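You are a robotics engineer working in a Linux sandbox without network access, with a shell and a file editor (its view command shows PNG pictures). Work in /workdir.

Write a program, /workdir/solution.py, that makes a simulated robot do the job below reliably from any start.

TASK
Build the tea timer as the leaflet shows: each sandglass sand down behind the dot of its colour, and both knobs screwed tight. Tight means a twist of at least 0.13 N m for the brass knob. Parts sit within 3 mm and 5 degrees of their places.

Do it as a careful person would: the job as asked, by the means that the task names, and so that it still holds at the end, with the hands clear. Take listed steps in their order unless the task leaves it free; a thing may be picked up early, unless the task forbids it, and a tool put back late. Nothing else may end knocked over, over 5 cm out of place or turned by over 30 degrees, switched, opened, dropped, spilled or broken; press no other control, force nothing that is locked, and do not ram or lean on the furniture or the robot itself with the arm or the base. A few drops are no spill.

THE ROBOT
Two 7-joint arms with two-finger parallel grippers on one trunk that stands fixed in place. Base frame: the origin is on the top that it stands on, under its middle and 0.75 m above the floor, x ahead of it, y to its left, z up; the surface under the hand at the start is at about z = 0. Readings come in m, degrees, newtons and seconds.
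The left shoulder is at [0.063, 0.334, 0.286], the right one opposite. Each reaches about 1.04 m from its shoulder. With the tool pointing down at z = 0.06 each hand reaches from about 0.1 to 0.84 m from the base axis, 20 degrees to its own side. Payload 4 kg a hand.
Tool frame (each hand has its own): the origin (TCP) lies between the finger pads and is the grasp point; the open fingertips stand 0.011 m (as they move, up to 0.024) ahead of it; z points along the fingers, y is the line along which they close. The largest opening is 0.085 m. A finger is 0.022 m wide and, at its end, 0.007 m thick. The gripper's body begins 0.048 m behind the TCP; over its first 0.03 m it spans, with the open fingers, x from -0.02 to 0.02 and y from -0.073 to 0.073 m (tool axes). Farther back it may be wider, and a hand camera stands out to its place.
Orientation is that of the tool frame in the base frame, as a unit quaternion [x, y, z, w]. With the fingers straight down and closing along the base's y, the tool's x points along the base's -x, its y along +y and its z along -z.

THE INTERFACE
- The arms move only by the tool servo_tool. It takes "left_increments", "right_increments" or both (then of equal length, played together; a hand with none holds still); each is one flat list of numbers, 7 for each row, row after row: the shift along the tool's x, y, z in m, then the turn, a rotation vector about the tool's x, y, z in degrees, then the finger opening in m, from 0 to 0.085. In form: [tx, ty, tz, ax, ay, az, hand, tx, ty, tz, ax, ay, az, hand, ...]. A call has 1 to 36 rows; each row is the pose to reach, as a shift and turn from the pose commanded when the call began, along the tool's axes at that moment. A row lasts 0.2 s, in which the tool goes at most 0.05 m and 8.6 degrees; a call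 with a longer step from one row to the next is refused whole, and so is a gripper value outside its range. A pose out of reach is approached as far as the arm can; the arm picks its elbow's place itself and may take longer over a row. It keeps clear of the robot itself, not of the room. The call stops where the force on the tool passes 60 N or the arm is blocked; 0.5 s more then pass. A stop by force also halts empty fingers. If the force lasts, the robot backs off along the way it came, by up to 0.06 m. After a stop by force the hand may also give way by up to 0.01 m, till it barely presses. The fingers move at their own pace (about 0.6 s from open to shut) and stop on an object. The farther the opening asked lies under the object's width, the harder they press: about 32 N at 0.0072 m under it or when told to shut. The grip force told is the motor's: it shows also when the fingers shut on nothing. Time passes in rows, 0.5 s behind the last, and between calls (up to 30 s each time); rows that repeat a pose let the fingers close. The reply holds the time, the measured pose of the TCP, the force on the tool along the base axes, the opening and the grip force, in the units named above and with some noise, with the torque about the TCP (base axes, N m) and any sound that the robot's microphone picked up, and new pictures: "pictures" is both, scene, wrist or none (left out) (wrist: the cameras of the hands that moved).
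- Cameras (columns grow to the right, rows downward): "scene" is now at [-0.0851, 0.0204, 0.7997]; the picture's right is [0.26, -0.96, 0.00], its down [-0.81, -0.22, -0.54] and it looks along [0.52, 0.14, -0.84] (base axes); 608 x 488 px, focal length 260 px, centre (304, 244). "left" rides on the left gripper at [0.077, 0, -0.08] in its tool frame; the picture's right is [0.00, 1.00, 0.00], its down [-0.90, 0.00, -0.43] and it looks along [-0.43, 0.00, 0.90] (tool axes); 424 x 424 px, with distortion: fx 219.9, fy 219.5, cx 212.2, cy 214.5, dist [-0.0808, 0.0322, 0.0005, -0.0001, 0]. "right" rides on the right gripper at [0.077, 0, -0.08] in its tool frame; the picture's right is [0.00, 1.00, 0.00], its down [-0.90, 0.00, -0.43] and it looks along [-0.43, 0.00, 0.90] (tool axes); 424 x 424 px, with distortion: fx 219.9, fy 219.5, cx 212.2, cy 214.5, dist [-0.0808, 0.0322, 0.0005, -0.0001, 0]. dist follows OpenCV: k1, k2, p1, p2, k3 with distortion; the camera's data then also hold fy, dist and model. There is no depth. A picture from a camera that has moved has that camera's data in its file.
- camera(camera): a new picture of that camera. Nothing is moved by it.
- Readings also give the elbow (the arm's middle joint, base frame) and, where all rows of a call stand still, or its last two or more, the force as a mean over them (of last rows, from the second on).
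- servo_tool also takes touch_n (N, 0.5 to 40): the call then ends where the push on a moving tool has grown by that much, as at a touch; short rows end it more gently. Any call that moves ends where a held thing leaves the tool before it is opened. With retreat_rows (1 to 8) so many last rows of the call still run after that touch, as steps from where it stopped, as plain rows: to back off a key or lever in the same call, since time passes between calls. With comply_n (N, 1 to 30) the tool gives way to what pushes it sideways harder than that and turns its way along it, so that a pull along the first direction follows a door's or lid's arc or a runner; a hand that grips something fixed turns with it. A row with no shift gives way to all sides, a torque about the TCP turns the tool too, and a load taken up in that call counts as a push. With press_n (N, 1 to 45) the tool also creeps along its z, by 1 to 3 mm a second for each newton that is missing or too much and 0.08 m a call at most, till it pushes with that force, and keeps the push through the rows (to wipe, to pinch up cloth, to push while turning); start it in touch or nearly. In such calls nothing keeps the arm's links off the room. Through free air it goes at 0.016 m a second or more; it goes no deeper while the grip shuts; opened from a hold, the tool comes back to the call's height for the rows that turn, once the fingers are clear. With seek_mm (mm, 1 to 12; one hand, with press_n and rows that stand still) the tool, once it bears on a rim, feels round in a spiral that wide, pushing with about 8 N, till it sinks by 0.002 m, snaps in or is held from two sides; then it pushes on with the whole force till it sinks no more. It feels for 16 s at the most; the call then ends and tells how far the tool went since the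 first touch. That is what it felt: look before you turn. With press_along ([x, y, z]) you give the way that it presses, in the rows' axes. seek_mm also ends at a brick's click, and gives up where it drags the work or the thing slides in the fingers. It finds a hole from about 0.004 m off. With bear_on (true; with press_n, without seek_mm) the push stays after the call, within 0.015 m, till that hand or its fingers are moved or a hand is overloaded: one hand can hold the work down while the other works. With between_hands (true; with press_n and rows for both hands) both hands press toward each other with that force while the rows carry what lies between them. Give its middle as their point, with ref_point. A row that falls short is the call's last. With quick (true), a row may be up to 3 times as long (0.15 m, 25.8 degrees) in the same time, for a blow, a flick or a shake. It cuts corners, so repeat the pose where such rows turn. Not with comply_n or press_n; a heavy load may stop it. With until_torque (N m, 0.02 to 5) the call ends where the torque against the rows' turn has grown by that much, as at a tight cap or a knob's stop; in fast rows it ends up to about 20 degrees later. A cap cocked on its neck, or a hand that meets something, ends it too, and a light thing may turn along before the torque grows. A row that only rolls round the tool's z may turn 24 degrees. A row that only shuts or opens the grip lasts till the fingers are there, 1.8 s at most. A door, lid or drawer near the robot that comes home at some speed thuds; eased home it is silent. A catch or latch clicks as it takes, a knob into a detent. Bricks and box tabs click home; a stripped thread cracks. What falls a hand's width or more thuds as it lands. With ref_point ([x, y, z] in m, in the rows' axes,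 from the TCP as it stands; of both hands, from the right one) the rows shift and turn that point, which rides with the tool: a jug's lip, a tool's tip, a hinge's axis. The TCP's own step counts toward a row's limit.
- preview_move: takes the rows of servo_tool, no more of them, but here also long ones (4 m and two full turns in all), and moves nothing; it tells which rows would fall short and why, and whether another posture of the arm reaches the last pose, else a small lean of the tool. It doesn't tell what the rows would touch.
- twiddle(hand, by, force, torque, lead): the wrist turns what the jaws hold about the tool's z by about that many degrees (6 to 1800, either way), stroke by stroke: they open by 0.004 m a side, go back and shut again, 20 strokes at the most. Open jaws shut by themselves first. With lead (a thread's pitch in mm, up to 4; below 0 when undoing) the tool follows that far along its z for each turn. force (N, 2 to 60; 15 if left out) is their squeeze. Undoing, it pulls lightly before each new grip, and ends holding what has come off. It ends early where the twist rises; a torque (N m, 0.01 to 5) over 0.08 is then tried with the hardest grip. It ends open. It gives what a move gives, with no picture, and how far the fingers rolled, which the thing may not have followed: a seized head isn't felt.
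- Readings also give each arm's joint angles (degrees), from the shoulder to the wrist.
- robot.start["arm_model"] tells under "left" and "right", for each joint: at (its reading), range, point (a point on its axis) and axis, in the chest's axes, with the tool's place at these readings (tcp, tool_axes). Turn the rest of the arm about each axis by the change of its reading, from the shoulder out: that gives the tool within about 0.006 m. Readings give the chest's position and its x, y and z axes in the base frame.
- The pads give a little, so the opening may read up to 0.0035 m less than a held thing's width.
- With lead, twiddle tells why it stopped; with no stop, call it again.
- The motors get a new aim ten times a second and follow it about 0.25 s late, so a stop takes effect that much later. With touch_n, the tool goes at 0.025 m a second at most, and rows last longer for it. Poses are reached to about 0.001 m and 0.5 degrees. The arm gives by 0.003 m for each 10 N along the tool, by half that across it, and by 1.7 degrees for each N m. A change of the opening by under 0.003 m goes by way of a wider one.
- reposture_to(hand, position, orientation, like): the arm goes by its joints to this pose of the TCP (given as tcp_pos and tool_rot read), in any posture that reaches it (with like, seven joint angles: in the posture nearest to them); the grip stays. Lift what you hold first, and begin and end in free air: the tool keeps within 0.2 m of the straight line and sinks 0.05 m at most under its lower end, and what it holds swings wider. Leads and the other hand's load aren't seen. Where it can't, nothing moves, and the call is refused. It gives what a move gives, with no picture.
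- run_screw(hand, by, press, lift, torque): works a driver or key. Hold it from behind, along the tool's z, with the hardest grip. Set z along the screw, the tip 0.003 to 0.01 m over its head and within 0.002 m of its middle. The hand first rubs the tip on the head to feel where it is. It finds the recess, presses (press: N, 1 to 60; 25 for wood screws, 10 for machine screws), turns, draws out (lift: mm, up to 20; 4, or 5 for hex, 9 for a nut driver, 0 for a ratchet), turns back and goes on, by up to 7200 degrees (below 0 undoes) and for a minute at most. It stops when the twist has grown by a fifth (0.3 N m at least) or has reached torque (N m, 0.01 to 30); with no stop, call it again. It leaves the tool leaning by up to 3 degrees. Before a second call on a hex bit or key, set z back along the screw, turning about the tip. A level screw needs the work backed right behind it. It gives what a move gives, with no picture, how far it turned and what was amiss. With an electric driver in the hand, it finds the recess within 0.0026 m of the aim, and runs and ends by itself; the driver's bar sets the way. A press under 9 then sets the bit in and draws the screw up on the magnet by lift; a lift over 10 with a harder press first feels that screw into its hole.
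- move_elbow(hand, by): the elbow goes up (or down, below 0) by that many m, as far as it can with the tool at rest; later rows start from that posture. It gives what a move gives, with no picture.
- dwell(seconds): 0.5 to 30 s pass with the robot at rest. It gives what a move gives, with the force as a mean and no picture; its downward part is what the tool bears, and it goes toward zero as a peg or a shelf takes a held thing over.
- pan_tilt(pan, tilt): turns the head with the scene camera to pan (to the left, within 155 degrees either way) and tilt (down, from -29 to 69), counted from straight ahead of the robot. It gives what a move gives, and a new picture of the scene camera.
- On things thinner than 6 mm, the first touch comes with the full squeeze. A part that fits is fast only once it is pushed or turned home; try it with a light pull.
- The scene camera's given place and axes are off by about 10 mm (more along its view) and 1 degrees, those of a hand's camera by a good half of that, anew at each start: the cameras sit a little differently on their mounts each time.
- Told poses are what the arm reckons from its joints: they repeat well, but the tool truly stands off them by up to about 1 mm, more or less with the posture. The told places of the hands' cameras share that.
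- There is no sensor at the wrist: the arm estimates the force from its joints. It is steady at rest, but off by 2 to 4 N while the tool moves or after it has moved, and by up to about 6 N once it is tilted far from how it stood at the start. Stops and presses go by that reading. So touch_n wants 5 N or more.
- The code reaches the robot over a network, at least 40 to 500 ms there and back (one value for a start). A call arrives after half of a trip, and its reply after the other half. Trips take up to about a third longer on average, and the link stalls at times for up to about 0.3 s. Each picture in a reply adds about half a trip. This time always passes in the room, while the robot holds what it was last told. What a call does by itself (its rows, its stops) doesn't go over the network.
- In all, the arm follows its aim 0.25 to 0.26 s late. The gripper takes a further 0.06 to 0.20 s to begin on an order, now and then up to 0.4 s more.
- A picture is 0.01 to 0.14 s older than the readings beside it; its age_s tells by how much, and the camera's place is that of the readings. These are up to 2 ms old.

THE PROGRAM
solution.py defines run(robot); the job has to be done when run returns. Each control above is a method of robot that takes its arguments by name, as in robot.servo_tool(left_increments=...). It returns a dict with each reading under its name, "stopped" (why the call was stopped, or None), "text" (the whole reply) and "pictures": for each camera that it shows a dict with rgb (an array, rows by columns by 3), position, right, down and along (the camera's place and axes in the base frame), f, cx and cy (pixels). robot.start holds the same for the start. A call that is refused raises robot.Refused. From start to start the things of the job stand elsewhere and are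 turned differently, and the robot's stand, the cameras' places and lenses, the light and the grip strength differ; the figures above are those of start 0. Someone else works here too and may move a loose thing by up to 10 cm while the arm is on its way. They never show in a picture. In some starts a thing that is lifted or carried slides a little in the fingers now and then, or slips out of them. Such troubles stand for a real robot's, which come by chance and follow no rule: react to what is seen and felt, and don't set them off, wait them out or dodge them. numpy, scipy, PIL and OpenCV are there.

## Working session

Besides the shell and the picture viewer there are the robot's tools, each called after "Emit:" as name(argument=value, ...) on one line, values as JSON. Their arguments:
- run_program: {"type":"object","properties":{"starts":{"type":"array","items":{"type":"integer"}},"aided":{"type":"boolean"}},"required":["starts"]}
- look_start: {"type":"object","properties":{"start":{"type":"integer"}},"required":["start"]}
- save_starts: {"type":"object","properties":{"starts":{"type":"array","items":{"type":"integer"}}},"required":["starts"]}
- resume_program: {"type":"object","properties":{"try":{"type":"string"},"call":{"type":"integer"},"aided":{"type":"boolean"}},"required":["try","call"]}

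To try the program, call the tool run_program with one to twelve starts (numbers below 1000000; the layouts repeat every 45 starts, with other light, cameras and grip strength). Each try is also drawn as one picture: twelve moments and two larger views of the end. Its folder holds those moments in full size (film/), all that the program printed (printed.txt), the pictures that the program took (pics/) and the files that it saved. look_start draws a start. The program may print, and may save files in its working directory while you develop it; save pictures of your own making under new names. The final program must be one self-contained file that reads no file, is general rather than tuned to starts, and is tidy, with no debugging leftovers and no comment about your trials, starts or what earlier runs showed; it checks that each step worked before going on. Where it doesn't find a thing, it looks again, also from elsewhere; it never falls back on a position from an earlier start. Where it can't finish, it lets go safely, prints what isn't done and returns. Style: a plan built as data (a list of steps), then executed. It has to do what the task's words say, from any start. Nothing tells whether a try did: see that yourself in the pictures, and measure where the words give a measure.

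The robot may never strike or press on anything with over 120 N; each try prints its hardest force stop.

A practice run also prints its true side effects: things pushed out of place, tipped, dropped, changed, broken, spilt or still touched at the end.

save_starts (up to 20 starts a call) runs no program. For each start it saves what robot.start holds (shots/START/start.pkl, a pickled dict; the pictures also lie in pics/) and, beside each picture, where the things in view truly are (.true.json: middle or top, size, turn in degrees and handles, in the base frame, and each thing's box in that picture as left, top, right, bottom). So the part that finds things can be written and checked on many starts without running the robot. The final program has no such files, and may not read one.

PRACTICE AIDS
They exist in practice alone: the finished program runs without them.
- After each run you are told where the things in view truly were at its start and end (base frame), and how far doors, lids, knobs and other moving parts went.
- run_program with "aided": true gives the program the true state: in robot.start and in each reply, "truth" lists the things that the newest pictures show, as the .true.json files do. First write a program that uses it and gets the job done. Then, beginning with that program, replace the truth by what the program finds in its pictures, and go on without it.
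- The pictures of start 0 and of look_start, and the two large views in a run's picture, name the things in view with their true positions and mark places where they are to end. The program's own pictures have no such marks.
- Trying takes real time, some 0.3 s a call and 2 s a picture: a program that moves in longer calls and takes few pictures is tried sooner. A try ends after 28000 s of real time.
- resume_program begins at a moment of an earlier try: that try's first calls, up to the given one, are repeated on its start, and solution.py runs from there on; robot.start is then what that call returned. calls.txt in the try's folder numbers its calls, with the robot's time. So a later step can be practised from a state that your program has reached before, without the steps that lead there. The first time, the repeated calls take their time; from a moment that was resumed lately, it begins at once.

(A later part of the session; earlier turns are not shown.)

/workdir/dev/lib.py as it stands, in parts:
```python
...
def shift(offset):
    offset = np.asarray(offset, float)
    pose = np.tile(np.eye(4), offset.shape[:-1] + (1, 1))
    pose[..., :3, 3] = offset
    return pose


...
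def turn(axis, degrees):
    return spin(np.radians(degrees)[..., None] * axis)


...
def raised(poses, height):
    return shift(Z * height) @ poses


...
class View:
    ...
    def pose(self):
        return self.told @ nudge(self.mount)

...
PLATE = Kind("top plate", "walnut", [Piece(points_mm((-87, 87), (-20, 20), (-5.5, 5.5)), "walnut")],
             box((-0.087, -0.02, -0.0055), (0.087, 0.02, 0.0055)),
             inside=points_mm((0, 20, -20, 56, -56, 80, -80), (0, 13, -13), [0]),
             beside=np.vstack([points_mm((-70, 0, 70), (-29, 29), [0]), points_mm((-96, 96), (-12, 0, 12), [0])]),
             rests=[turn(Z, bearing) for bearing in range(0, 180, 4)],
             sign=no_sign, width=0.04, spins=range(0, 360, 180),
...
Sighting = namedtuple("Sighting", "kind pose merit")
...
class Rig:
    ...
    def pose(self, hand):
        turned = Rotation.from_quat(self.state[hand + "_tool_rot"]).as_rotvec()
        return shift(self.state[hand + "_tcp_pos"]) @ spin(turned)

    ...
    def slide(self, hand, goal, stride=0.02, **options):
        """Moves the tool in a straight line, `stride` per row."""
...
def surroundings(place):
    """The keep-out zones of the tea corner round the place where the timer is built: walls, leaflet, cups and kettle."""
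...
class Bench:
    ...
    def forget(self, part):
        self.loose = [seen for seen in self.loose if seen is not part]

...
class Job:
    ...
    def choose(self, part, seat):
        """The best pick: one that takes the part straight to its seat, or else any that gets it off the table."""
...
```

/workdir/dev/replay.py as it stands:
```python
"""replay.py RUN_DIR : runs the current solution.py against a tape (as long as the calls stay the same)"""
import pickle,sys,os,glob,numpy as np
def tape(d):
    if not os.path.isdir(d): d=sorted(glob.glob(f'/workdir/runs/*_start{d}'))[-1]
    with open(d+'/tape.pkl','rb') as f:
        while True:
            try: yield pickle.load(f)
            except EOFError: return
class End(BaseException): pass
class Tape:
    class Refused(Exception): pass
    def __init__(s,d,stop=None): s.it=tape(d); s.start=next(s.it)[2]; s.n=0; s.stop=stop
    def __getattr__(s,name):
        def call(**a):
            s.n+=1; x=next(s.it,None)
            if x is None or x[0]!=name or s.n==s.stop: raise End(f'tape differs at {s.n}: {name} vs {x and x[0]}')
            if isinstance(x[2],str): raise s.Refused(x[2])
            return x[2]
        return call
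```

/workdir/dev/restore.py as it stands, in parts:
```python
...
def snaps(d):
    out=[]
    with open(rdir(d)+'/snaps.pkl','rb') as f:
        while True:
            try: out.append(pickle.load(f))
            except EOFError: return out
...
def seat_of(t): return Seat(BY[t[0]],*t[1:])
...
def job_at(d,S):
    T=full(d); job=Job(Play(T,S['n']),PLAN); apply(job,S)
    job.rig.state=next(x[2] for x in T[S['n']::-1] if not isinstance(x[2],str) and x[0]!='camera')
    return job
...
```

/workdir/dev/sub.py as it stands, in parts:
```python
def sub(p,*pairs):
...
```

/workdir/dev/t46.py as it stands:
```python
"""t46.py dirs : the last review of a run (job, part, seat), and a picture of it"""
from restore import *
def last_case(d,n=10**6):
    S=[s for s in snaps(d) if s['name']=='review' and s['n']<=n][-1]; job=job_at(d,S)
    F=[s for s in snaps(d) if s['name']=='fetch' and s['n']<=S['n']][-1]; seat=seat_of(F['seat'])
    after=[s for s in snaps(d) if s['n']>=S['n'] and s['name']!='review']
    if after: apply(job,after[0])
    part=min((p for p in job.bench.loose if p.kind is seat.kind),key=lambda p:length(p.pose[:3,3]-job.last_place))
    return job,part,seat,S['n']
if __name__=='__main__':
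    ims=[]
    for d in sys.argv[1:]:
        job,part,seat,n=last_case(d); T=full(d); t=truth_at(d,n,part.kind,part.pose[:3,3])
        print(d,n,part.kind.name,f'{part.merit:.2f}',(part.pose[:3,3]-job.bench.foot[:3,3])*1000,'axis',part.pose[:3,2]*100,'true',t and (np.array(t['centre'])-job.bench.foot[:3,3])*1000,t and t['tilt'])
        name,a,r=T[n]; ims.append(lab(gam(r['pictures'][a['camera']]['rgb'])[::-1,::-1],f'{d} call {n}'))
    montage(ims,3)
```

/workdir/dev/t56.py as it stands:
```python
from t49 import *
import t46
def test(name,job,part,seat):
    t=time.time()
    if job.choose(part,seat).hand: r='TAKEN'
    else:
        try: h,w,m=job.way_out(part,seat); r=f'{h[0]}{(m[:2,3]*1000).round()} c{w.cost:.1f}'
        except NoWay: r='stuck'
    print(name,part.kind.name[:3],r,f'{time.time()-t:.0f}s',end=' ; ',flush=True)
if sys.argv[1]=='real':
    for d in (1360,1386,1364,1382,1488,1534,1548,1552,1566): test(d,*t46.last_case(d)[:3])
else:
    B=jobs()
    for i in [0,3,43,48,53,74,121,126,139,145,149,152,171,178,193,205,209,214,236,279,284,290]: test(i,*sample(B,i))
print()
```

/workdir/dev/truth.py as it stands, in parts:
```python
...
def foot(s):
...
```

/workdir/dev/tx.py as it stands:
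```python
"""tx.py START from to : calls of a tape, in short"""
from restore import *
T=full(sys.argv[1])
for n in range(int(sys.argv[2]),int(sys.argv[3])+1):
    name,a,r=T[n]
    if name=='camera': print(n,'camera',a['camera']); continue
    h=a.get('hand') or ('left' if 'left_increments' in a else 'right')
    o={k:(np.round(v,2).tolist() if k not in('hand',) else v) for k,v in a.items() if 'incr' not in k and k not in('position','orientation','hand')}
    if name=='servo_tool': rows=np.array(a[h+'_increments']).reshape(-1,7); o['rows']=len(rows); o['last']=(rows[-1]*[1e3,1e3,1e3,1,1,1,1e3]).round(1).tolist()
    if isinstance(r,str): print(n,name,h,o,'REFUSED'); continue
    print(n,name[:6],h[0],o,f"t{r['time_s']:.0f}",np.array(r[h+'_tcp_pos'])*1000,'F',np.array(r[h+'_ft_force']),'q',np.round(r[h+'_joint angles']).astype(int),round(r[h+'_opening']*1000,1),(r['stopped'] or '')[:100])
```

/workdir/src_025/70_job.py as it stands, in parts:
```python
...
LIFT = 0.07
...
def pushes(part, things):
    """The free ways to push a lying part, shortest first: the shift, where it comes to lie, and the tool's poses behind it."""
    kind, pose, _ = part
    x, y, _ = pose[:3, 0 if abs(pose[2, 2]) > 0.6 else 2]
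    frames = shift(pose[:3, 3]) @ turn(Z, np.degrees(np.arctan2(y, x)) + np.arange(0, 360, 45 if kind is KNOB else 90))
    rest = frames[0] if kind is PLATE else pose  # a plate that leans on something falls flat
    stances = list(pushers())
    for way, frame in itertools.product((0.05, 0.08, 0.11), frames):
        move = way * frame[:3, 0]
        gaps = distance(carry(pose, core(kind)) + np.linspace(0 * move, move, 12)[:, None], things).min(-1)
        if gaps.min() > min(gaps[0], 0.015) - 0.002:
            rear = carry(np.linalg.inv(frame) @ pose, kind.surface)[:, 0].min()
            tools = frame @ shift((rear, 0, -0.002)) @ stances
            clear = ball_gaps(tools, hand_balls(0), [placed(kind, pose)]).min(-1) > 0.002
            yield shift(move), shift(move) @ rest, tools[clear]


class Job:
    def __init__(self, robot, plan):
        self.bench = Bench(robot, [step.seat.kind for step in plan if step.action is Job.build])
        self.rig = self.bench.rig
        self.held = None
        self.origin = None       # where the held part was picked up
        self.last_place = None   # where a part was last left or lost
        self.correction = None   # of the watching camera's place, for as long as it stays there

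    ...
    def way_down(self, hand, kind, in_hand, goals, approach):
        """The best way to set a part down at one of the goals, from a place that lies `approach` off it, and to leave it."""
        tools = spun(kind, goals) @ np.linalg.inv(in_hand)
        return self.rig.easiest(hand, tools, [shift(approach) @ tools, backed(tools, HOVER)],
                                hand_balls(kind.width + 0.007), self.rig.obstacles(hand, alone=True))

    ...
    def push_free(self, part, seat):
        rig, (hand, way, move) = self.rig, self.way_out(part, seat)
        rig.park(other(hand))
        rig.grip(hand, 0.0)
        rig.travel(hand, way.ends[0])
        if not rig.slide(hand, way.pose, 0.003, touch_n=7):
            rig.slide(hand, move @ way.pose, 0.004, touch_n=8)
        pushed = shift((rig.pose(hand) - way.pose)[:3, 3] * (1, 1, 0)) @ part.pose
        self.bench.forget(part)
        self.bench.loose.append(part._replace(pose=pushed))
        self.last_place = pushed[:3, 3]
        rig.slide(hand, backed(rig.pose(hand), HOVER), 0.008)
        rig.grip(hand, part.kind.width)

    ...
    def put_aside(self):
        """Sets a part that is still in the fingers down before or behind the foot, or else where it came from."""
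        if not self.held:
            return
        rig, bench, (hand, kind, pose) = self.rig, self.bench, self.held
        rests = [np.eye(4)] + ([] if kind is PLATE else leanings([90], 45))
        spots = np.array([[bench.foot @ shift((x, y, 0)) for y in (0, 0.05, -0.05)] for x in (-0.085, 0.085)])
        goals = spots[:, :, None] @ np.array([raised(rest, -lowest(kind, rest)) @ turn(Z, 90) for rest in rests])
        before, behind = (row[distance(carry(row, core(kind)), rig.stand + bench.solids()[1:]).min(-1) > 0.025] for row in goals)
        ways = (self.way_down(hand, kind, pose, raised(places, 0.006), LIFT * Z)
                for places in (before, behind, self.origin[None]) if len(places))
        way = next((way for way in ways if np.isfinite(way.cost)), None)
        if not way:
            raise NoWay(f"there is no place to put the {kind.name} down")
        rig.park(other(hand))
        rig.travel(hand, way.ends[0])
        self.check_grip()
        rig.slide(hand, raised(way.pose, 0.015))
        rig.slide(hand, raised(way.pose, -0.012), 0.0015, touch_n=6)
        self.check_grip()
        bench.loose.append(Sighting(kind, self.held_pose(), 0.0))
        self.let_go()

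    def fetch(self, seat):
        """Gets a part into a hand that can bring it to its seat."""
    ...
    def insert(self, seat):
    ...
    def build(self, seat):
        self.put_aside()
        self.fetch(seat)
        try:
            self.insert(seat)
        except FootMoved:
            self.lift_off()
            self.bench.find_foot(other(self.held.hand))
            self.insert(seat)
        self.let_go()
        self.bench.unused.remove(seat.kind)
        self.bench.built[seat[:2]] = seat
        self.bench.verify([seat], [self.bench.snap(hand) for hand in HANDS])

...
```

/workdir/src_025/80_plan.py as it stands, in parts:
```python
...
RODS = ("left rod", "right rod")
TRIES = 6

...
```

Emit:
run_program(starts=[1621,1625,1630,1636,1642,1649,1655,1661], aided=true)

```text
start 1621: the program ran to its end; ended at 1633 s after 627 calls; force stops 0; side effects: none; picture: runs/025_start1621/film.png
truly, at the start (base frame, m): red sandglass middle [0.173, 0.349, 0.017], turned -108.0 degrees; green sandglass middle [0.284, 0.278, 0.056], turned 109.0 degrees; yellow sandglass middle [0.334, 0.317, 0.057], turned -79.0 degrees; turned pillar middle [0.358, -0.15, 0.05], turned -92.0 degrees; turned pillar middle [0.356, -0.235, 0.05], turned -92.0 degrees; walnut top plate middle [0.239, -0.191, 0.022], turned -92.0 degrees; brass knob middle [0.375, -0.082, 0.01], turned 81.0 degrees; brass knob middle [0.296, -0.215, 0.018], turned 74.0 degrees; kettle lid middle [0.506, -0.122, 0.207], turned to 80.0 degrees (shut 0.0, open 80.0); kettle lid button middle [0.502, -0.145, 0.148], slid to -0.0 (shut 0.0, open 0.003); electric kettle middle [0.511, -0.09, 0.074], turned -99.0 degrees; kettle switch middle [0.501, -0.151, 0.016],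 turned to 0.0 degrees (shut 0.0, open 14.0); stoneware cup middle [0.469, 0.037, 0.035], turned 111.0 degrees; stoneware cup middle [0.568, 0.037, 0.035], turned -23.0 degrees; stoneware cup middle [0.469, 0.125, 0.035], turned 44.0 degrees; pillar board middle [0.292, -0.193, 0.012], turned -92.0 degrees
truly, at the end (base frame, m): red sandglass middle [0.295, 0.01, 0.066], turned 58.0 degrees; green sandglass middle [0.294, 0.091, 0.066], turned 139.0 degrees; yellow sandglass middle [0.294, 0.05, 0.066], turned -19.0 degrees; turned pillar middle [0.295, 0.122, 0.066], turned -94.0 degrees; turned pillar middle [0.295, -0.022, 0.066], turned -10.0 degrees; walnut top plate middle [0.295, 0.051, 0.114], turned -89.0 degrees; brass knob middle [0.295, 0.122, 0.129], turned 123.0 degrees; brass knob middle [0.295, -0.022, 0.129], turned -19.0 degrees
truly, parts that move: kettle lid turns from 0 (shut) to 80 (open) degrees: 80 at the start, 80 to 80 on the way, 80 at the end; kettle lid button slides from 0 (shut) to 3 (open) mm: -0 at the start, -0 to -0 on the way, -0 at the end; kettle switch turns from 0 (shut) to 14 (open) degrees: 0 at the start, 0 to 0 on the way, 0 at the end; top desk drawer slides from 0 (shut) to 360 (open) mm: 0 at the start, 0 to 0 on the way, 0 at the end; earbud case lid turns from 0 (shut) to 100 (open) degrees: -0 at the start, -0 to -0 on the way, -0 at the end
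Try 1 to lay the top plate on: dropped.
Try 2 to lay the top plate on: no hand could take the top plate as it was.
Try 3 to lay the top plate on: no hand could take the top plate as it was.
Try 4 to lay the top plate on: no hand could take the top plate as it was.
Try 5 to lay the top plate on: the hands cannot pass the top plate between them.
The tea timer is built.
627 calls 169 pics 1633 s sim 2899 s real 159 s cpu

start 1625: the program ran to its end; ended at 1601 s after 562 calls; force stops 0; side effects: none; picture: runs/025_start1625/film.png
truly, at the start (base frame, m): red sandglass middle [0.265, 0.337, 0.022], turned -25.0 degrees; green sandglass middle [0.283, 0.247, 0.056], turned 37.0 degrees; yellow sandglass middle [0.311, 0.29, 0.056], turned 6.0 degrees; turned pillar middle [0.334, -0.208, 0.05], turned -100.0 degrees; turned pillar middle [0.319, -0.291, 0.05], turned -100.0 degrees; walnut top plate middle [0.21, -0.231, 0.022], turned -100.0 degrees; brass knob middle [0.274, -0.182, 0.018], turned -154.0 degrees; brass knob middle [0.267, -0.282, 0.018], turned 170.0 degrees; kettle lid middle [0.506, -0.172, 0.207], turned to 80.0 degrees (shut 0.0, open 80.0); kettle lid button middle [0.502, -0.195, 0.148], slid to -0.0 (shut 0.0, open 0.003); electric kettle middle [0.511, -0.14, 0.074], turned -99.0 degrees; bottle cap middle [0.7, 0.473, 0.174], turned -52.0 degrees; kettle switch middle [0.501, -0.201, 0.016], turned to 0.0 degrees (shut 0.0, open 14.0); water bottle middle [0.7, 0.473, 0.089], turned -52.0 degrees; tea timer leaflet middle [0.682, 0.155, 0.147], turned -90.0 degrees; kettle base middle [0.562, 0.455, 0.015], turned -90.0 degrees
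truly, at the end (base frame, m): red sandglass middle [0.294, -0.038, 0.066], turned 26.0 degrees; green sandglass middle [0.294, 0.042, 0.066], turned 7.0 degrees; yellow sandglass middle [0.294, 0.002, 0.066], turned 80.0 degrees; turned pillar middle [0.294, 0.074, 0.066], turned -101.0 degrees; turned pillar middle [0.294, -0.07, 0.066], turned -41.0 degrees; walnut top plate middle [0.294, 0.001, 0.114], turned -90.0 degrees; brass knob middle [0.295, 0.074, 0.129], turned 157.0 degrees; brass knob middle [0.294, -0.07, 0.129], turned 174.0 degrees
truly, parts that move: kettle lid turns from 0 (shut) to 80 (open) degrees: 80 at the start, 80 to 80 on the way, 80 at the end; kettle lid button slides from 0 (shut) to 3 (open) mm: -0 at the start, -0 to -0 on the way, -0 at the end; kettle switch turns from 0 (shut) to 14 (open) degrees: 0 at the start, 0 to 0 on the way, 0 at the end; top desk drawer slides from 0 (shut) to 360 (open) mm: 0 at the start, 0 to 0 on the way, 0 at the end; earbud case lid turns from 0 (shut) to 100 (open) degrees: -0 at the start, -0 to -0 on the way, -0 at the end; middle desk drawer slides from 0 (shut) to 360 (open) mm: 0 at the start, 0 to 0 on the way, 0 at the end
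Try 1 to lay the top plate on: dropped.
Try 2 to lay the top plate on: no hand could take the top plate as it was.
Try 3 to lay the top plate on: the hands cannot pass the top plate between them.
The tea timer is built.
562 calls 152 pics 1600 s sim 2792 s real 135 s cpu

start 1630: the program ran to its end; ended at 1038 s after 442 calls; force stops 0; side effects: none; picture: runs/025_start1630/film.png
truly, at the start (base frame, m): red sandglass middle [0.258, 0.272, 0.057], turned -92.0 degrees; green sandglass middle [0.257, 0.125, 0.048], turned -96.0 degrees; yellow sandglass middle [0.344, 0.295, 0.056], turned -137.0 degrees; turned pillar middle [0.364, -0.198, 0.05], turned -90.0 degrees; turned pillar middle [0.364, -0.283, 0.05], turned -90.0 degrees; walnut top plate middle [0.246, -0.244, 0.022], turned -90.0 degrees; brass knob middle [0.329, -0.134, 0.01], turned 119.0 degrees; brass knob middle [0.311, -0.284, 0.018], turned -180.0 degrees; kettle lid middle [0.506, -0.172, 0.207], turned to 80.0 degrees (shut 0.0, open 80.0); kettle lid button middle [0.502, -0.195, 0.148], slid to -0.0 (shut 0.0, open 0.003); electric kettle middle [0.511, -0.14, 0.074], turned -99.0 degrees; stoneware cup middle [0.468, -0.013, 0.035], turned 111.0 degrees; stoneware cup middle [0.568, -0.013, 0.035], turned -23.0 degrees; kettle switch middle [0.501, -0.201, 0.016], turned to 0.0 degrees (shut 0.0, open 14.0); stoneware cup middle [0.469, 0.075, 0.035], turned 44.0 degrees; tea timer leaflet middle [0.682, 0.155, 0.147], turned -90.0 degrees
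truly, at the end (base frame, m): red sandglass middle [0.295, -0.04, 0.066], turned -167.0 degrees; green sandglass middle [0.296, 0.04, 0.066], turned -155.0 degrees; yellow sandglass middle [0.296, 0.001, 0.066], turned -137.0 degrees; turned pillar middle [0.295, 0.071, 0.066], turned -24.0 degrees; turned pillar middle [0.295, -0.073, 0.066], turned -113.0 degrees; walnut top plate middle [0.373, 0.082, 0.006], turned -88.0 degrees; brass knob middle [0.329, -0.134, 0.01], turned 119.0 degrees; brass knob middle [0.312, -0.283, 0.018], turned -179.0 degrees
truly, parts that move: kettle lid turns from 0 (shut) to 80 (open) degrees: 80 at the start, 80 to 80 on the way, 80 at the end; kettle lid button slides from 0 (shut) to 3 (open) mm: -0 at the start, -0 to -0 on the way, -0 at the end; kettle switch turns from 0 (shut) to 14 (open) degrees: 0 at the start, 0 to 0 on the way, 0 at the end; top desk drawer slides from 0 (shut) to 360 (open) mm: 0 at the start, 0 to 0 on the way, 0 at the end; earbud case lid turns from 0 (shut) to 100 (open) degrees: -0 at the start, -0 to -0 on the way, -0 at the end
Try 1 to lay the top plate on: dropped.
Try 2 to lay the top plate on: no hand could take the top plate as it was.
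Try 3 to lay the top plate on: no hand could take the top plate as it was.
Try 4 to lay the top plate on: no hand could take the top plate as it was.
Try 5 to lay the top plate on: no hand could take the top plate as it was.
Try 6 to lay the top plate on: no hand could take the top plate as it was.
Not done: lay the top plate on; set a knob on the left rod; set a knob on the right rod; screw the knob on the left rod tight; screw the knob on the right rod tight.
442 calls 121 pics 1038 s sim 1780 s real 131 s cpu

start 1636: the program ran to its end; ended at 1651 s after 575 calls; force stops 0; side effects: none; picture: runs/025_start1636/film.png
truly, at the start (base frame, m): red sandglass middle [0.268, 0.272, 0.057], turned -86.0 degrees; green sandglass middle [0.288, 0.13, 0.048], turned -154.0 degrees; yellow sandglass middle [0.346, 0.256, 0.056], turned -117.0 degrees; turned pillar middle [0.367, -0.187, 0.05], turned -90.0 degrees; turned pillar middle [0.367, -0.272, 0.05], turned -90.0 degrees; walnut top plate middle [0.249, -0.232, 0.022], turned -90.0 degrees; brass knob middle [0.376, -0.028, 0.01], turned -62.0 degrees; brass knob middle [0.303, -0.239, 0.018], turned 69.0 degrees; kettle lid middle [0.506, -0.172, 0.207], turned to 80.0 degrees (shut 0.0, open 80.0); kettle lid button middle [0.502, -0.195, 0.148], slid to -0.0 (shut 0.0, open 0.003); electric kettle middle [0.511, -0.14, 0.074], turned -99.0 degrees; kettle switch middle [0.501, -0.201, 0.016], turned to 0.0 degrees (shut 0.0, open 14.0); stoneware cup middle [0.468, -0.013, 0.035], turned 111.0 degrees; stoneware cup middle [0.568, -0.013, 0.035], turned -23.0 degrees; pillar board middle [0.302, -0.232, 0.012], turned -90.0 degrees; tea timer leaflet middle [0.682, 0.155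, 0.147], turned -90.0 degrees
truly, at the end (base frame, m): red sandglass middle [0.296, -0.038, 0.066], turned -161.0 degrees; green sandglass middle [0.296, 0.041, 0.066], turned 161.0 degrees; yellow sandglass middle [0.296, 0.002, 0.066], turned -102.0 degrees; turned pillar middle [0.295, 0.073, 0.066], turned -60.0 degrees; turned pillar middle [0.296, -0.071, 0.066], turned -45.0 degrees; walnut top plate middle [0.295, 0.002, 0.114], turned -90.0 degrees; brass knob middle [0.295, 0.073, 0.129], turned -97.0 degrees; brass knob middle [0.295, -0.071, 0.129], turned 107.0 degrees
truly, parts that move: kettle lid turns from 0 (shut) to 80 (open) degrees: 80 at the start, 80 to 80 on the way, 80 at the end; kettle lid button slides from 0 (shut) to 3 (open) mm: -0 at the start, -0 to -0 on the way, -0 at the end; kettle switch turns from 0 (shut) to 14 (open) degrees: 0 at the start, 0 to 0 on the way, 0 at the end; earbud case lid turns from 0 (shut) to 100 (open) degrees: -0 at the start, -0 to -0 on the way, -0 at the end; top desk drawer slides from 0 (shut) to 360 (open) mm: 0 at the start, 0 to 0 on the way, 0 at the end
Try 1 to lay the top plate on: dropped.
Try 2 to lay the top plate on: no hand could take the top plate as it was.
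Try 3 to lay the top plate on: no hand could take the top plate as it was.
Try 4 to lay the top plate on: the hands cannot pass the top plate between them.
The tea timer is built.
575 calls 162 pics 1651 s sim 2746 s real 137 s cpu

start 1642: the program ran to its end; ended at 1152 s after 510 calls; force stops 0; side effects: none; picture: runs/025_start1642/film.png
truly, at the start (base frame, m): red sandglass middle [0.168, 0.326, 0.012], turned -134.0 degrees; green sandglass middle [0.166, 0.202, 0.02], turned 65.0 degrees; yellow sandglass middle [0.298, 0.24, 0.057], turned -91.0 degrees; turned pillar middle [0.307, -0.18, 0.05], turned -90.0 degrees; turned pillar middle [0.307, -0.265, 0.05], turned -90.0 degrees; walnut top plate middle [0.189, -0.226, 0.022], turned -90.0 degrees; brass knob middle [0.235, -0.152, 0.018], turned -88.0 degrees; brass knob middle [0.252, -0.317, 0.01], turned -14.0 degrees; kettle lid middle [0.456, -0.172, 0.207], turned to 80.0 degrees (shut 0.0, open 80.0); kettle lid button middle [0.452, -0.195, 0.148], slid to -0.0 (shut 0.0, open 0.003); electric kettle middle [0.461, -0.14, 0.074], turned -99.0 degrees; tea timer leaflet middle [0.635, 0.158, 0.147], turned -90.0 degrees; kettle switch middle [0.451, -0.201, 0.016], turned to 0.0 degrees (shut 0.0, open 14.0); stoneware cup middle [0.418, -0.013, 0.035], turned 111.0 degrees; stoneware cup middle [0.518, -0.013, 0.035], turned -23.0 degrees; stoneware cup middle [0.527, 0.079, 0.035], turned -90.0 degrees
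truly, at the end (base frame, m): red sandglass middle [0.245, -0.039, 0.066], turned -174.0 degrees; green sandglass middle [0.246, 0.04, 0.066], turned 4.0 degrees; yellow sandglass middle [0.245, 0.0, 0.066], turned -31.0 degrees; turned pillar middle [0.245, 0.071, 0.066], turned -44.0 degrees; turned pillar middle [0.245, -0.073, 0.066], turned -20.0 degrees; walnut top plate middle [0.159, -0.05, 0.006], turned -90.0 degrees; brass knob middle [0.235, -0.152, 0.018], turned -88.0 degrees; brass knob middle [0.252, -0.317, 0.01], turned -13.0 degrees
truly, parts that move: kettle lid turns from 0 (shut) to 80 (open) degrees: 80 at the start, 80 to 80 on the way, 80 at the end; kettle lid button slides from 0 (shut) to 3 (open) mm: -0 at the start, -0 to -0 on the way, -0 at the end; kettle switch turns from 0 (shut) to 14 (open) degrees: 0 at the start, 0 to 0 on the way, 0 at the end; earbud case lid turns from 0 (shut) to 100 (open) degrees: -0 at the start, -0 to -0 on the way, -0 at the end
Try 1 to lay the top plate on: dropped.
Try 2 to lay the top plate on: the hands cannot pass the top plate between them.
Try 3 to lay the top plate on: the top plate slipped out of the fingers.
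Try 4 to lay the top plate on: the hands cannot pass the top plate between them.
Try 5 to lay the top plate on: the hands cannot pass the top plate between them.
Try 6 to lay the top plate on: the hands cannot pass the top plate between them.
Not done: lay the top plate on; set a knob on the left rod; set a knob on the right rod; screw the knob on the left rod tight; screw the knob on the right rod tight.
510 calls 130 pics 1152 s sim 1832 s real 136 s cpu

start 1649: the program ran to its end; ended at 1504 s after 565 calls; force stops 0; side effects: none; picture: runs/025_start1649/film.png
truly, at the start (base frame, m): red sandglass middle [0.286, 0.282, 0.057], turned -91.0 degrees; green sandglass middle [0.329, 0.206, 0.057], turned -91.0 degrees; yellow sandglass middle [0.39, 0.275, 0.057], turned -91.0 degrees; turned pillar middle [0.356, -0.2, 0.05], turned -89.0 degrees; turned pillar middle [0.357, -0.285, 0.05], turned -89.0 degrees; walnut top plate middle [0.239, -0.247, 0.022], turned -89.0 degrees; brass knob middle [0.303, -0.201, 0.018], turned -179.0 degrees; brass knob middle [0.3, -0.266, 0.018], turned -143.0 degrees; kettle lid middle [0.506, -0.172, 0.207], turned to 80.0 degrees (shut 0.0, open 80.0); kettle lid button middle [0.502, -0.195, 0.148], slid to -0.0 (shut 0.0, open 0.003); electric kettle middle [0.511, -0.14, 0.074], turned -99.0 degrees; stoneware cup middle [0.469, 0.075, 0.035], turned 44.0 degrees; stoneware cup middle [0.468, -0.013, 0.035], turned 111.0 degrees; sandglass board middle [0.335, 0.241, 0.008], turned -91.0 degrees; tea timer leaflet middle [0.682, 0.155, 0.147], turned -90.0 degrees; slate timer foot middle [0.295, 0.0, 0.065], turned -90.0 degrees
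truly, at the end (base frame, m): red sandglass middle [0.295, -0.038, 0.066], turned -135.0 degrees; green sandglass middle [0.293, 0.041, 0.066], turned -149.0 degrees; yellow sandglass middle [0.294, 0.001, 0.066], turned 180.0 degrees; turned pillar middle [0.293, 0.072, 0.066], turned -66.0 degrees; turned pillar middle [0.294, -0.071, 0.066], turned -74.0 degrees; walnut top plate middle [0.293, 0.001, 0.114], turned -89.0 degrees; brass knob middle [0.293, 0.073, 0.129], turned 131.0 degrees; brass knob middle [0.295, -0.071, 0.129], turned 70.0 degrees
truly, parts that move: kettle lid turns from 0 (shut) to 80 (open) degrees: 80 at the start, 80 to 80 on the way, 80 at the end; kettle lid button slides from 0 (shut) to 3 (open) mm: -0 at the start, -0 to -0 on the way, -0 at the end; kettle switch turns from 0 (shut) to 14 (open) degrees: 0 at the start, 0 to 0 on the way, 0 at the end; top desk drawer slides from 0 (shut) to 360 (open) mm: 0 at the start, 0 to 0 on the way, 0 at the end; earbud case lid turns from 0 (shut) to 100 (open) degrees: -0 at the start, -0 to -0 on the way, -0 at the end; middle desk drawer slides from 0 (shut) to 360 (open) mm: 0 at the start, 0 to 0 on the way, 0 at the end
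Try 1 to lay the top plate on: dropped.
Try 2 to lay the top plate on: no hand could take the top plate as it was.
Try 3 to lay the top plate on: the hands cannot pass the top plate between them.
The tea timer is built.
565 calls 157 pics 1504 s sim 2686 s real 133 s cpu

start 1655: the program ran to its end; ended at 927 s after 394 calls; force stops 0; side effects: none; picture: runs/025_start1655/film.png
truly, at the start (base frame, m): red sandglass middle [0.256, 0.32, 0.056], turned -125.0 degrees; green sandglass middle [0.276, 0.237, 0.057], turned -92.0 degrees; yellow sandglass middle [0.339, 0.305, 0.057], turned -92.0 degrees; turned pillar middle [0.377, -0.158, 0.05], turned -100.0 degrees; turned pillar middle [0.361, -0.241, 0.05], turned -100.0 degrees; walnut top plate middle [0.252, -0.181, 0.022], turned -100.0 degrees; brass knob middle [0.322, -0.118, 0.018], turned 156.0 degrees; brass knob middle [0.309, -0.232, 0.018], turned 170.0 degrees; kettle lid middle [0.506, -0.122, 0.207], turned to 80.0 degrees (shut 0.0, open 80.0); kettle lid button middle [0.502, -0.145, 0.148], slid to -0.0 (shut 0.0, open 0.003); tea timer leaflet middle [0.684, 0.206, 0.147], turned -90.0 degrees; electric kettle middle [0.511, -0.09, 0.074], turned -99.0 degrees; bottle cap middle [0.7, 0.523, 0.174], turned -52.0 degrees; stoneware cup middle [0.577, 0.129, 0.035], turned -90.0 degrees; stoneware cup middle [0.469, 0.125, 0.035], turned 44.0 degrees; earbud case lid middle [0.432, 0.496, 0.02], turned to -0.0 degrees (shut 0.0, open 100.0)
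truly, at the end (base frame, m): red sandglass middle [0.294, 0.011, 0.066], turned -80.0 degrees; green sandglass middle [0.294, 0.09, 0.066], turned -77.0 degrees; yellow sandglass middle [0.295, 0.051, 0.066], turned -18.0 degrees; turned pillar middle [0.295, 0.122, 0.066], turned -157.0 degrees; turned pillar middle [0.296, -0.022, 0.066], turned -157.0 degrees; walnut top plate middle [0.363, 0.009, 0.006], turned -97.0 degrees; brass knob middle [0.322, -0.118, 0.018], turned 156.0 degrees; brass knob middle [0.309, -0.232, 0.018], turned 170.0 degrees
truly, parts that move: kettle lid turns from 0 (shut) to 80 (open) degrees: 80 at the start, 80 to 80 on the way, 80 at the end; kettle lid button slides from 0 (shut) to 3 (open) mm: -0 at the start, -0 to -0 on the way, -0 at the end; earbud case lid turns from 0 (shut) to 100 (open) degrees: -0 at the start, -0 to -0 on the way, -0 at the end; kettle switch turns from 0 (shut) to 14 (open) degrees: 0 at the start, 0 to 0 on the way, 0 at the end; top desk drawer slides from 0 (shut) to 360 (open) mm: 0 at the start, 0 to 0 on the way, 0 at the end
Try 1 to lay the top plate on: dropped.
Try 2 to lay the top plate on: no hand can take the top plate as it lies, nor push it free.
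Try 3 to lay the top plate on: no hand can take the top plate as it lies, nor push it free.
Try 4 to lay the top plate on: no hand can take the top plate as it lies, nor push it free.
Try 5 to lay the top plate on: no hand can take the top plate as it lies, nor push it free.
Try 6 to lay the top plate on: no hand can take the top plate as it lies, nor push it free.
Not done: lay the top plate on; set a knob on the left rod; set a knob on the right rod; screw the knob on the left rod tight; screw the knob on the right rod tight.
394 calls 120 pics 927 s sim 1574 s real 134 s cpu

start 1661: the program ran to its end; ended at 1330 s after 506 calls; force stops 0; side effects: none; picture: runs/025_start1661/film.png
truly, at the start (base frame, m): red sandglass middle [0.263, 0.265, 0.057], turned -86.0 degrees; green sandglass middle [0.295, 0.216, 0.056], turned -19.0 degrees; yellow sandglass middle [0.368, 0.268, 0.057], turned -86.0 degrees; turned pillar middle [0.377, -0.207, 0.05], turned -100.0 degrees; turned pillar middle [0.362, -0.29, 0.05], turned -100.0 degrees; walnut top plate middle [0.253, -0.229, 0.022], turned -100.0 degrees; brass knob middle [0.327, -0.143, 0.013], turned 163.0 degrees; brass knob middle [0.32, -0.205, 0.018], turned 48.0 degrees; kettle lid middle [0.506, -0.172, 0.207], turned to 80.0 degrees (shut 0.0, open 80.0); kettle lid button middle [0.502, -0.195, 0.148], slid to -0.0 (shut 0.0, open 0.003); stoneware cup middle [0.469, 0.075, 0.035], turned 44.0 degrees; sandglass board middle [0.316, 0.229, 0.008], turned -86.0 degrees; electric kettle middle [0.511, -0.14, 0.074], turned -99.0 degrees; tea timer leaflet middle [0.682, 0.155, 0.147], turned -90.0 degrees; stoneware cup middle [0.577, 0.079, 0.035], turned -90.0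 degrees; mobile phone middle [0.313, 0.379, 0.005], turned -84.0 degrees
truly, at the end (base frame, m): red sandglass middle [0.296, -0.039, 0.066], turned -131.0 degrees; green sandglass middle [0.296, 0.04, 0.066], turned -79.0 degrees; yellow sandglass middle [0.295, 0.001, 0.066], turned -131.0 degrees; turned pillar middle [0.294, 0.072, 0.066], turned -56.0 degrees; turned pillar middle [0.296, -0.072, 0.066], turned -40.0 degrees; walnut top plate middle [0.295, 0.0, 0.114], turned -89.0 degrees; brass knob middle [0.295, 0.072, 0.129], turned -136.0 degrees; brass knob middle [0.295, -0.072, 0.129], turned 116.0 degrees
truly, parts that move: kettle lid turns from 0 (shut) to 80 (open) degrees: 80 at the start, 80 to 80 on the way, 80 at the end; kettle lid button slides from 0 (shut) to 3 (open) mm: -0 at the start, -0 to -0 on the way, -0 at the end; kettle switch turns from 0 (shut) to 14 (open) degrees: 0 at the start, 0 to 0 on the way, 0 at the end; top desk drawer slides from 0 (shut) to 360 (open) mm: 0 at the start, 0 to 0 on the way, 0 at the end; earbud case lid turns from 0 (shut) to 100 (open) degrees: -0 at the start, -0 to -0 on the way, -0 at the end
Try 1 to lay the top plate on: dropped.
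The tea timer is built.
506 calls 142 pics 1330 s sim 2364 s real 108 s cpu
```

```bash
cd /workdir; for s in 1621 1630 1636 1642; do echo "== $s"; sed -n '/DROP/,$p' runs/025_start$s/log.txt | grep -E "DROP|choose|way out|pushed|picked top|let go|STOP|RAISE (hand|put|pick)" | cut -c1-125 | head -18; done
```

```text
== 1621
[298 t618] DROP [327.4  40.  170.6]
[328 t679] choose top plate [325.9  38.8  30. ] None inf
[328 t679] choose top plate [325.2  88.8  30. ] right 6.8 lean 15 open 58
[328 t679] way out left 0.8 [-0.7 50.   0. ] tool [334.4 -69.7  53.1] [ -0.7  50.  -86.6]
[334 t703] pushed to [325.5  54.   30. ]
[353 t744] choose top plate [325.8  48.6  30.2] None inf
[353 t744] choose top plate [325.6  98.6  30.2] right 6.8 lean 15 open 58
[353 t744] way out left 0.7 [-0.2 50.   0. ] tool [333.3 -66.   53.3] [ -0.2  50.  -86.6]
[360 t767] pushed to [326.1  80.6  30.2]
[377 t811] choose top plate [326.   63.4  30.6] None inf
[377 t811] choose top plate [325.7 113.4  30.6] right 6.7 lean 0 open 58
[377 t811] way out left 0.7 [-0.3 50.   0. ] tool [333.1 -39.5  55.5] [-25.9  -0.1 -96.6]
[383 t830] pushed to [325.1 113.6  30.6]
[398 t870] choose top plate [326.6 102.7  29.1] right 6.8 lean 15 open 58
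[410 t897] RAISE hand_over the hands cannot pass the top plate between them
[418 t912]   let go [208.1 100.1  12.2]
[435 t951] choose top plate [207.3  98.8  10.6] right 3.2 lean 15 open 58
[472 t1016] STOP servo_tool stopped in row 6 (right hand): it sank and bears again, or is held from two sides; the commanded 
== 1630
[289 t606] DROP [342.2  -4.6 177. ]
[318 t674] choose top plate [360.5 -13.3   5.1] None inf
[318 t674] choose top plate [361.2  36.7   5.1] None inf
[318 t674] choose top plate [361.6  66.7   5.1] right 7.9 lean 0 open 58
[318 t674] way out right 4.3 [ 1.1 80.   0. ] tool [ 365.9 -131.9   25.7] [  0.9  70.7 -70.7]
[327 t699] pushed to [361.4  31.2   5.1]
[345 t749] choose top plate [362.5  17.3   5.4] None inf
[345 t749] choose top plate [363.1  67.3   5.4] right 7.8 lean 0 open 58
[345 t749] way out right 4.7 [ 0.7 50.   0. ] tool [ 367.8 -101.3   26. ] [  1.   70.7 -70.7]
[354 t780] pushed to [363.4  49.9   5.4]
[372 t826] choose top plate [362.   35.4   5.2] None inf
[372 t826] choose top plate [361.5 -14.6   5.2] None inf
[372 t826] choose top plate [361.2 -44.6   5.2] left 8.3 lean 0 open 58
[372 t826] way out left 1.2 [ -0.8 -80.    0. ] tool [365.  153.9  28.3] [-36.1 -70.4 -61.2]
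[380 t857] pushed to [361.5 -44.4   5.2]
[397 t899] choose top plate [358.  -33.9   5.1] None inf
[397 t899] choose top plate [359.7  16.1   5.1] None inf
[397 t899] choose top plate [360.7  46.1   5.1] right 8.0 lean 0 open 58
== 1636
[281 t641] DROP [343.5   0.4 183. ]
[309 t712] choose top plate [345.9   1.4  27.5] None inf
[309 t712] choose top plate [339.6  51.   27.5] right 6.8 lean 15 open 58
[309 t712] way out right 0.4 [-6.3 49.6  0. ] tool [364.7 -97.4  53.3] [-21.6 -28.8 -93.3]
[317 t743] pushed to [339.2  51.3  27.5]
[332 t785] choose top plate [353.7  47.5  25.4] None inf
[332 t785] choose top plate [351.6  97.5  25.4] right 3.8 lean 30 open 58
[332 t785] way out right 0.3 [-2.1 50.   0. ] tool [357.2 -53.7  51.2] [-23.9 -26.9 -93.3]
[339 t815] pushed to [351.4  98.1  25.4]
[361 t868] choose top plate [355.   73.    6.2] right 8.0 lean 0 open 58
[373 t896] RAISE hand_over the hands cannot pass the top plate between them
[381 t914]   let go [210.3  51.1   6.3]
[397 t958] choose top plate [210.4  50.8   5.6] right 3.8 lean 0 open 58
[431 t1030] STOP servo_tool stopped in row 6 (right hand): it sank and bears again, or is held from two sides; the commanded 
[437 t1039]   let go [295.2   0.6 115.4]
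[449 t1064] choose brass knob [377.2 -28.    9.9] right 2.6 lean 20 open 45
[477 t1118]   let go [294.9  72.4 134.7]
[488 t1141] choose brass knob [ 303.2 -239.1   15.9] left 0.4 lean 0 open 45
== 1642
[310 t670] DROP [279.9 -57.8 183.7]
[340 t750] choose top plate [278.5 -58.   28.8] left 6.7 lean 15 open 58
[353 t779] RAISE hand_over the hands cannot pass the top plate between them
[360 t794]   let go [160.3 -49.8   7.5]
[376 t836] choose top plate [159.8 -49.5   4.3] left 8.8 lean 0 open 58
[389 t868] STOP servo_tool stopped in row 3 (left hand): the held thing left the tool; the commanded pose is now the measured
[390 t869] RAISE pick the top plate slipped out of the fingers
[414 t928] choose top plate [160.9 -50.5   4.6] left 8.5 lean 0 open 58
[426 t953] RAISE hand_over the hands cannot pass the top plate between them
[432 t965]   let go [158.7 -50.4   4.9]
[447 t1005] choose top plate [158.3 -50.6   4.7] left 8.5 lean 0 open 58
[460 t1032] RAISE hand_over the hands cannot pass the top plate between them
[466 t1045]   let go [158.9 -50.3   4.8]
[483 t1087] choose top plate [158.5 -51.3   4.7] left 8.6 lean 0 open 58
[495 t1112] RAISE hand_over the hands cannot pass the top plate between them
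[501 t1124]   let go [159.5 -50.5   5.2]
```

```bash
cd /workdir/dev && cat > t60.py <<'EOF'
from restore import *
import t46
job,part,seat,n=t46.last_case(1642,450); b=job.bench; b.forget(part)
base=b.foot.copy()
for fx,fy in ((0.245,0),(0.245,0.05),(0.245,-0.05),(0.295,0),(0.295,0.1),(0.295,-0.1)):
    b.foot=shift((fx-base[0,3],fy-base[1,3],0))@base; b.room=surroundings(shift(b.foot[:3,3])); b.loose=[]
    out=[]
    for x in (-0.085,-0.11):
        for y in (0,0.05,-0.05,0.1,-0.1):
            p=job.choose(Sighting(PLATE,b.foot@shift((x,y,0.0055))@turn(Z,90),0),seat); out.append(f'{(p.hand or "-")[0]}{p.cost:.1f}{"D" if p.direct else " "}')
        out.append('|')
    print(fx,fy,*out)
EOF
python t60.py; grep -E "touch|slide off" ../runs/025_start1630/log.txt | head; python tx.py ../runs/025_start1630 323 326 | cut -c1-260
```

```text
0.245 0 r9.2  r8.1  l7.9  r3.2D l3.2D | -inf  r8.1  l8.0  r2.3D l2.3D |
0.245 0.05 r8.0  r3.6D r9.3  r3.0D l7.9  | r8.1  r2.2D -inf  r2.1D l7.9  |
0.245 -0.05 l8.1  r9.1  l3.6D r8.2  l2.9D | l8.0  -inf  l2.2D r8.2  l2.0D |
0.295 0 l4.4D r4.0D l3.7D r3.1D l3.0D | l3.2D r2.6D l2.5D r2.2D l2.1D |
0.295 0.1 r3.5D r3.5D r3.8D r3.0D r3.9D | r2.2D r2.1D r2.6D r2.1D r3.2D |
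0.295 -0.1 l3.5D l3.9D l3.3D l3.9D l2.9D | l2.2D l2.6D l2.0D l3.2D l2.0D |
323 repost r {'like': [-8.95, 41.68, 4.09, 133.19, -74.73, 48.84, -96.07]} t687 [ 365.1 -173.7   68.1] F [ 2.7 -0.1 -3.6] q [ -8  42   5 133 -75  49 -96] 0.0 
324 servo_ r {'touch_n': 7, 'rows': 20, 'last': [-0.5, -0.5, 59.5, 0.0, -0.2, 0.1, 0.0]} t692 [ 366.4 -132.5   26.1] F [ 2.6  0.5 -2.7] q [ -4  49   1 134 -90  45 -86] 0.0 
325 servo_ r {'touch_n': 8, 'rows': 21, 'last': [1.0, 56.7, 57.2, -0.1, 0.3, -0.2, 0.0]} t695 [366.8 -87.5  28.6] F [ 3.1  0.8 -2.7] q [  2  49  -3 134 -98  44 -86] 0.0 stopped in row 14 (right hand): the force on the tool changed by as much as was asked; the 
326 servo_ r {'rows': 8, 'last': [0.0, 0.0, -60.0, -0.0, -0.0, 0.0, 0.0]} t698 [ 365.7 -130.6   70.9] F [ 3.1 -0.2 -4.3] q [ -4  41   0 134 -83  46 -96] 0.0 
```

```bash
cd /workdir && cat > /tmp/e.py <<'EOF'
import sys; sys.path.insert(0,'/workdir/dev')
from sub import sub
sub('src/70_job.py',
("itertools.product((0.05, 0.08, 0.11), frames)","itertools.product((0.06, 0.09, 0.12), frames)"),
("yield shift(move), shift(move) @ rest, tools[clear]","yield shift(move), shift(move - 0.012 * frame[:3, 0]) @ rest, tools[clear]"),
("rig.slide(hand, move @ way.pose, 0.004, touch_n=8)","rig.slide(hand, move @ way.pose, 0.004, touch_n=11)"),
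("        self.origin = None       # where the held part was picked up\n","        self.origin = None       # where the held part was picked up\n        self.seat = None         # and where it is to go\n"),
('''"""Sets a part that is still in the fingers down before or behind the foot, or else where it came from."""''',
 '''"""Sets a part that is still in the fingers down by the foot, best where it is handy, or else where it came from."""'''),
("for y in (0, 0.05, -0.05)] for x in","for y in np.linspace(-0.1, 0.1, 5)] for x in"),
('''        ways = (self.way_down(hand, kind, pose, raised(places, 0.006), LIFT * Z)
                for places in (before, behind, self.origin[None]) if len(places))
''','''        handy = [place for place in before if place[2, 2] > 0.9 and self.choose(Sighting(kind, place, 0.0), self.seat).direct]
        ways = (self.way_down(hand, kind, pose, raised(np.array(places), 0.006), LIFT * Z)
                for places in (handy, before, behind, [self.origin]) if len(places))
'''),
("        self.put_aside()\n        self.fetch(seat)\n","        self.put_aside()\n        self.seat = seat\n        self.fetch(seat)\n"))
sub('src/80_plan.py',("TRIES = 6","TRIES = 8"))
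EOF
python /tmp/e.py && python build.py && cd dev && (python t56.py real > /tmp/a.out 2>&1 & python t56.py s > /tmp/b.out 2>&1; wait); cat /tmp/a.out; grep -o "[0-9]* [a-z]* stuck" /tmp/b.out | tr '\n' ' '; cat kinsim.py | cut -c1-260 | tail -32
```

```text
1739 lines
1360 pil TAKEN 1s ; 1386 yel stuck 3s ; 1364 bra l[45. 40.] c0.3 1s ; 1382 top l[15. 58.] c3.3 1s ; 1488 pil TAKEN 0s ; 1534 pil stuck 2s ; 1548 top r[  1. -60.] c1.1 3s ; 1552 top l[-22. 118.] c3.7 3s ; 1566 top l[-19. -57.] c2.0 2s ; 
0 yel stuck 48 yel stuck 152 bra stuck 171 yel stuck 284 bra stuck lib.fit=lambda pieces,pose,*a,**k:Fit(pose,1.0)
lib.borne_out=lambda *a:1.0
lib.spot_foot=lambda *a:(1,F.foot,GLASS_COLOURS)
lib.calibrate=lambda *a:Fit(F.foot,1)
Bench.anchor=lambda *a:np.eye(4); Bench.shows_foot=lambda *a:True
for k in KINDS: k.sign=no_sign
def review(s,views,centre,span,guess=None):
    if len(views)<3: out.append(f'v{len(views)}')
    ps=[Sighting(k,P,1.0) for k,P in F.parts if not(F.held and F.held[1][1] is P) and distance(P[:3,3]*(1,1,0),s.timer())>0]
    s.loose=ps; return sorted(ps,key=lambda p:length(p.pose[:3,3]-centre))
Bench.review=review
def lower(s,seat): s.rig.slide(s.held.hand,s.aim(seat,seat.height))
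Job.lower=lower
def wrap(cls,n,after):
    raw=getattr(cls,n)
    def f(s,*a,**k): r=raw(s,*a,**k); after(s,r,*a); return r
    setattr(cls,n,f)
wrap(Job,'pick',lambda s,r,p,v,k:out.append(f"| {p.kind.name[:2]} {k.hand[0]}{angle(k.way.pose[:3,2],-p.pose[:3,2]):.0f}:{k.cost:.1f}"))
wrap(Job,'meeting',lambda s,r,g:out.append(f"PASS {r[0].cost:.1f}+{r[1].cost:.1f}"))
def watched(s,r,seat):
    h=s.held.hand; c=V(s.rig.pose(other(h))).c; t=s.bench.seat_pose(seat._replace(height=lowest(seat.kind,shift(Z*seat.entry))+0.01))[:3,3]; ray=unit(t-c)
    out.append(f"w{length(t-c)*100:.0f}/{angle(ray,-Z):.0f}/{min(angle(ray*(1,1,0),s.rig.pose(h)[:3,1]*k) for k in(1,-1)):.0f}")
wrap(Job,'bring',watched)
rr=Rig.route
def route(s,h,g,b):
    try: return rr(s,h,g,b)
    except NoWay: out.append('NOROUTE'); raise
Rig.route=route
lib.print=lambda t:out.append('['+t+']') if 'built' not in t else 0
if __name__=='__main__':
  for n in map(int,sys.argv[1:]):
    F=Fake(n); out=[]; t0=time.time(); run(F); print(n,F.note,' '.join(out)[:900],f"|| {F.calls}c {F.st['time_s']:.0f}s {time.time()-t0:.0f}cpu",flush=True)
```

```bash
cd /workdir && sed -i 's/itertools.product((0.06, 0.09, 0.12), frames)/itertools.product(np.linspace(0.045, 0.12, 6), frames)/' src/70_job.py && python build.py && cd dev && (python t56.py real > /tmp/a.out 2>&1 & python t56.py s > /tmp/b.out 2>&1; wait); cat /tmp/a.out; grep -o "[0-9]* [a-z]* stuck [0-9]*s" /tmp/b.out | tr '\n' ' '; cat > t61.py <<'EOF'
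from restore import *
import time
class Stop(Exception): pass
for d,n in ((1642,426),(1621,410),(1636,373),(1543,315),(1566,370)):
    S=next(s for s in snaps(d) if s['name']=='put_aside' and s['n']>=n and s['held']); job=job_at(d,S)
    job.seat=seat_of([s for s in snaps(d) if s['name']=='fetch' and s['n']<=n][-1]['seat'])
    raw=job.way_down; t=time.time()
    def wd(hand,kind,pose,goals,ap):
        w=raw(hand,kind,pose,goals,ap)
        if np.allclose(ap,LIFT*Z): print(d,kind.name,len(goals),round(w.cost,1),w.pose is not None and ((w.pose@pose)[:3,3]-job.bench.foot[:3,3])*1000,f'{time.time()-t:.0f}s')
        return w
    job.way_down=wd
    def park(h): raise Stop
    job.rig.park=park
    try: job.put_aside()
    except Stop: pass
EOF
echo; python t61.py
```

```text
1739 lines
1360 pil TAKEN 0s ; 1386 yel stuck 6s ; 1364 bra l[34. 30.] c0.3 2s ; 1382 top l[15. 58.] c3.3 2s ; 1488 pil TAKEN 0s ; 1534 pil stuck 3s ; 1548 top r[  1. -60.] c1.1 7s ; 1552 top l[-22. 118.] c3.7 6s ; 1566 top r[-14. -43.] c1.0 2s ; 
0 yel stuck 6s 152 bra stuck 3s 284 bra stuck 2s 
1642 top plate 2 0.1 [-85.7 -99.4  11.6] 2s
1621 top plate 5 0.2 [-85.4  49.3  11.6] 2s
1636 top plate 5 0.1 [-84.7 100.2  11.5] 2s
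1543 pillar 4 inf False 1s
1543 pillar 14 0.7 [-84.5 -50.9  15.7] 1s
1566 pillar 5 inf False 1s
1566 pillar 19 0.3 [-85.4  99.6  15.7] 1s
```

```bash
cd /workdir/dev && cat ks.sh; timeout 560 ./ks.sh $(seq 0 44) > /tmp/ks.out 2>&1; wc -l /tmp/ks.out; grep -E "T[0-9]|Error|\[|Not done" /tmp/ks.out | cut -c1-400 | head
```

```text
#!/bin/bash
# ks.sh starts : kinsim on two cores
export OMP_NUM_THREADS=1 OPENBLAS_NUM_THREADS=1
printf '%s\n' "$@" | xargs -P2 -n1 timeout 280 python kinsim.py 2>&1 | sed 's/NOROUTE/N/g; s/Try \([0-9]\) to [^:]*:/T\1/g' | cut -c1-${W:-330}
45 /tmp/ks.out
19  | gr l72:15.0 [T1 the hands cannot pass the green sandglass between them.] | gr r0:0.5 w21/58/25 | ye r0:0.5 w25/58/10 | re r90:6.4 PASS 0.6+0.4 w30/45/15 | pi l0:1.0 w25/58/40 | pi l0:0.5 w25/70/60 | to l0:0.9 w26/54/40 | br l0:1.4 w21/70/55 | br l0:0.5 w21/70/50 || 305c 773s 23cpu
```

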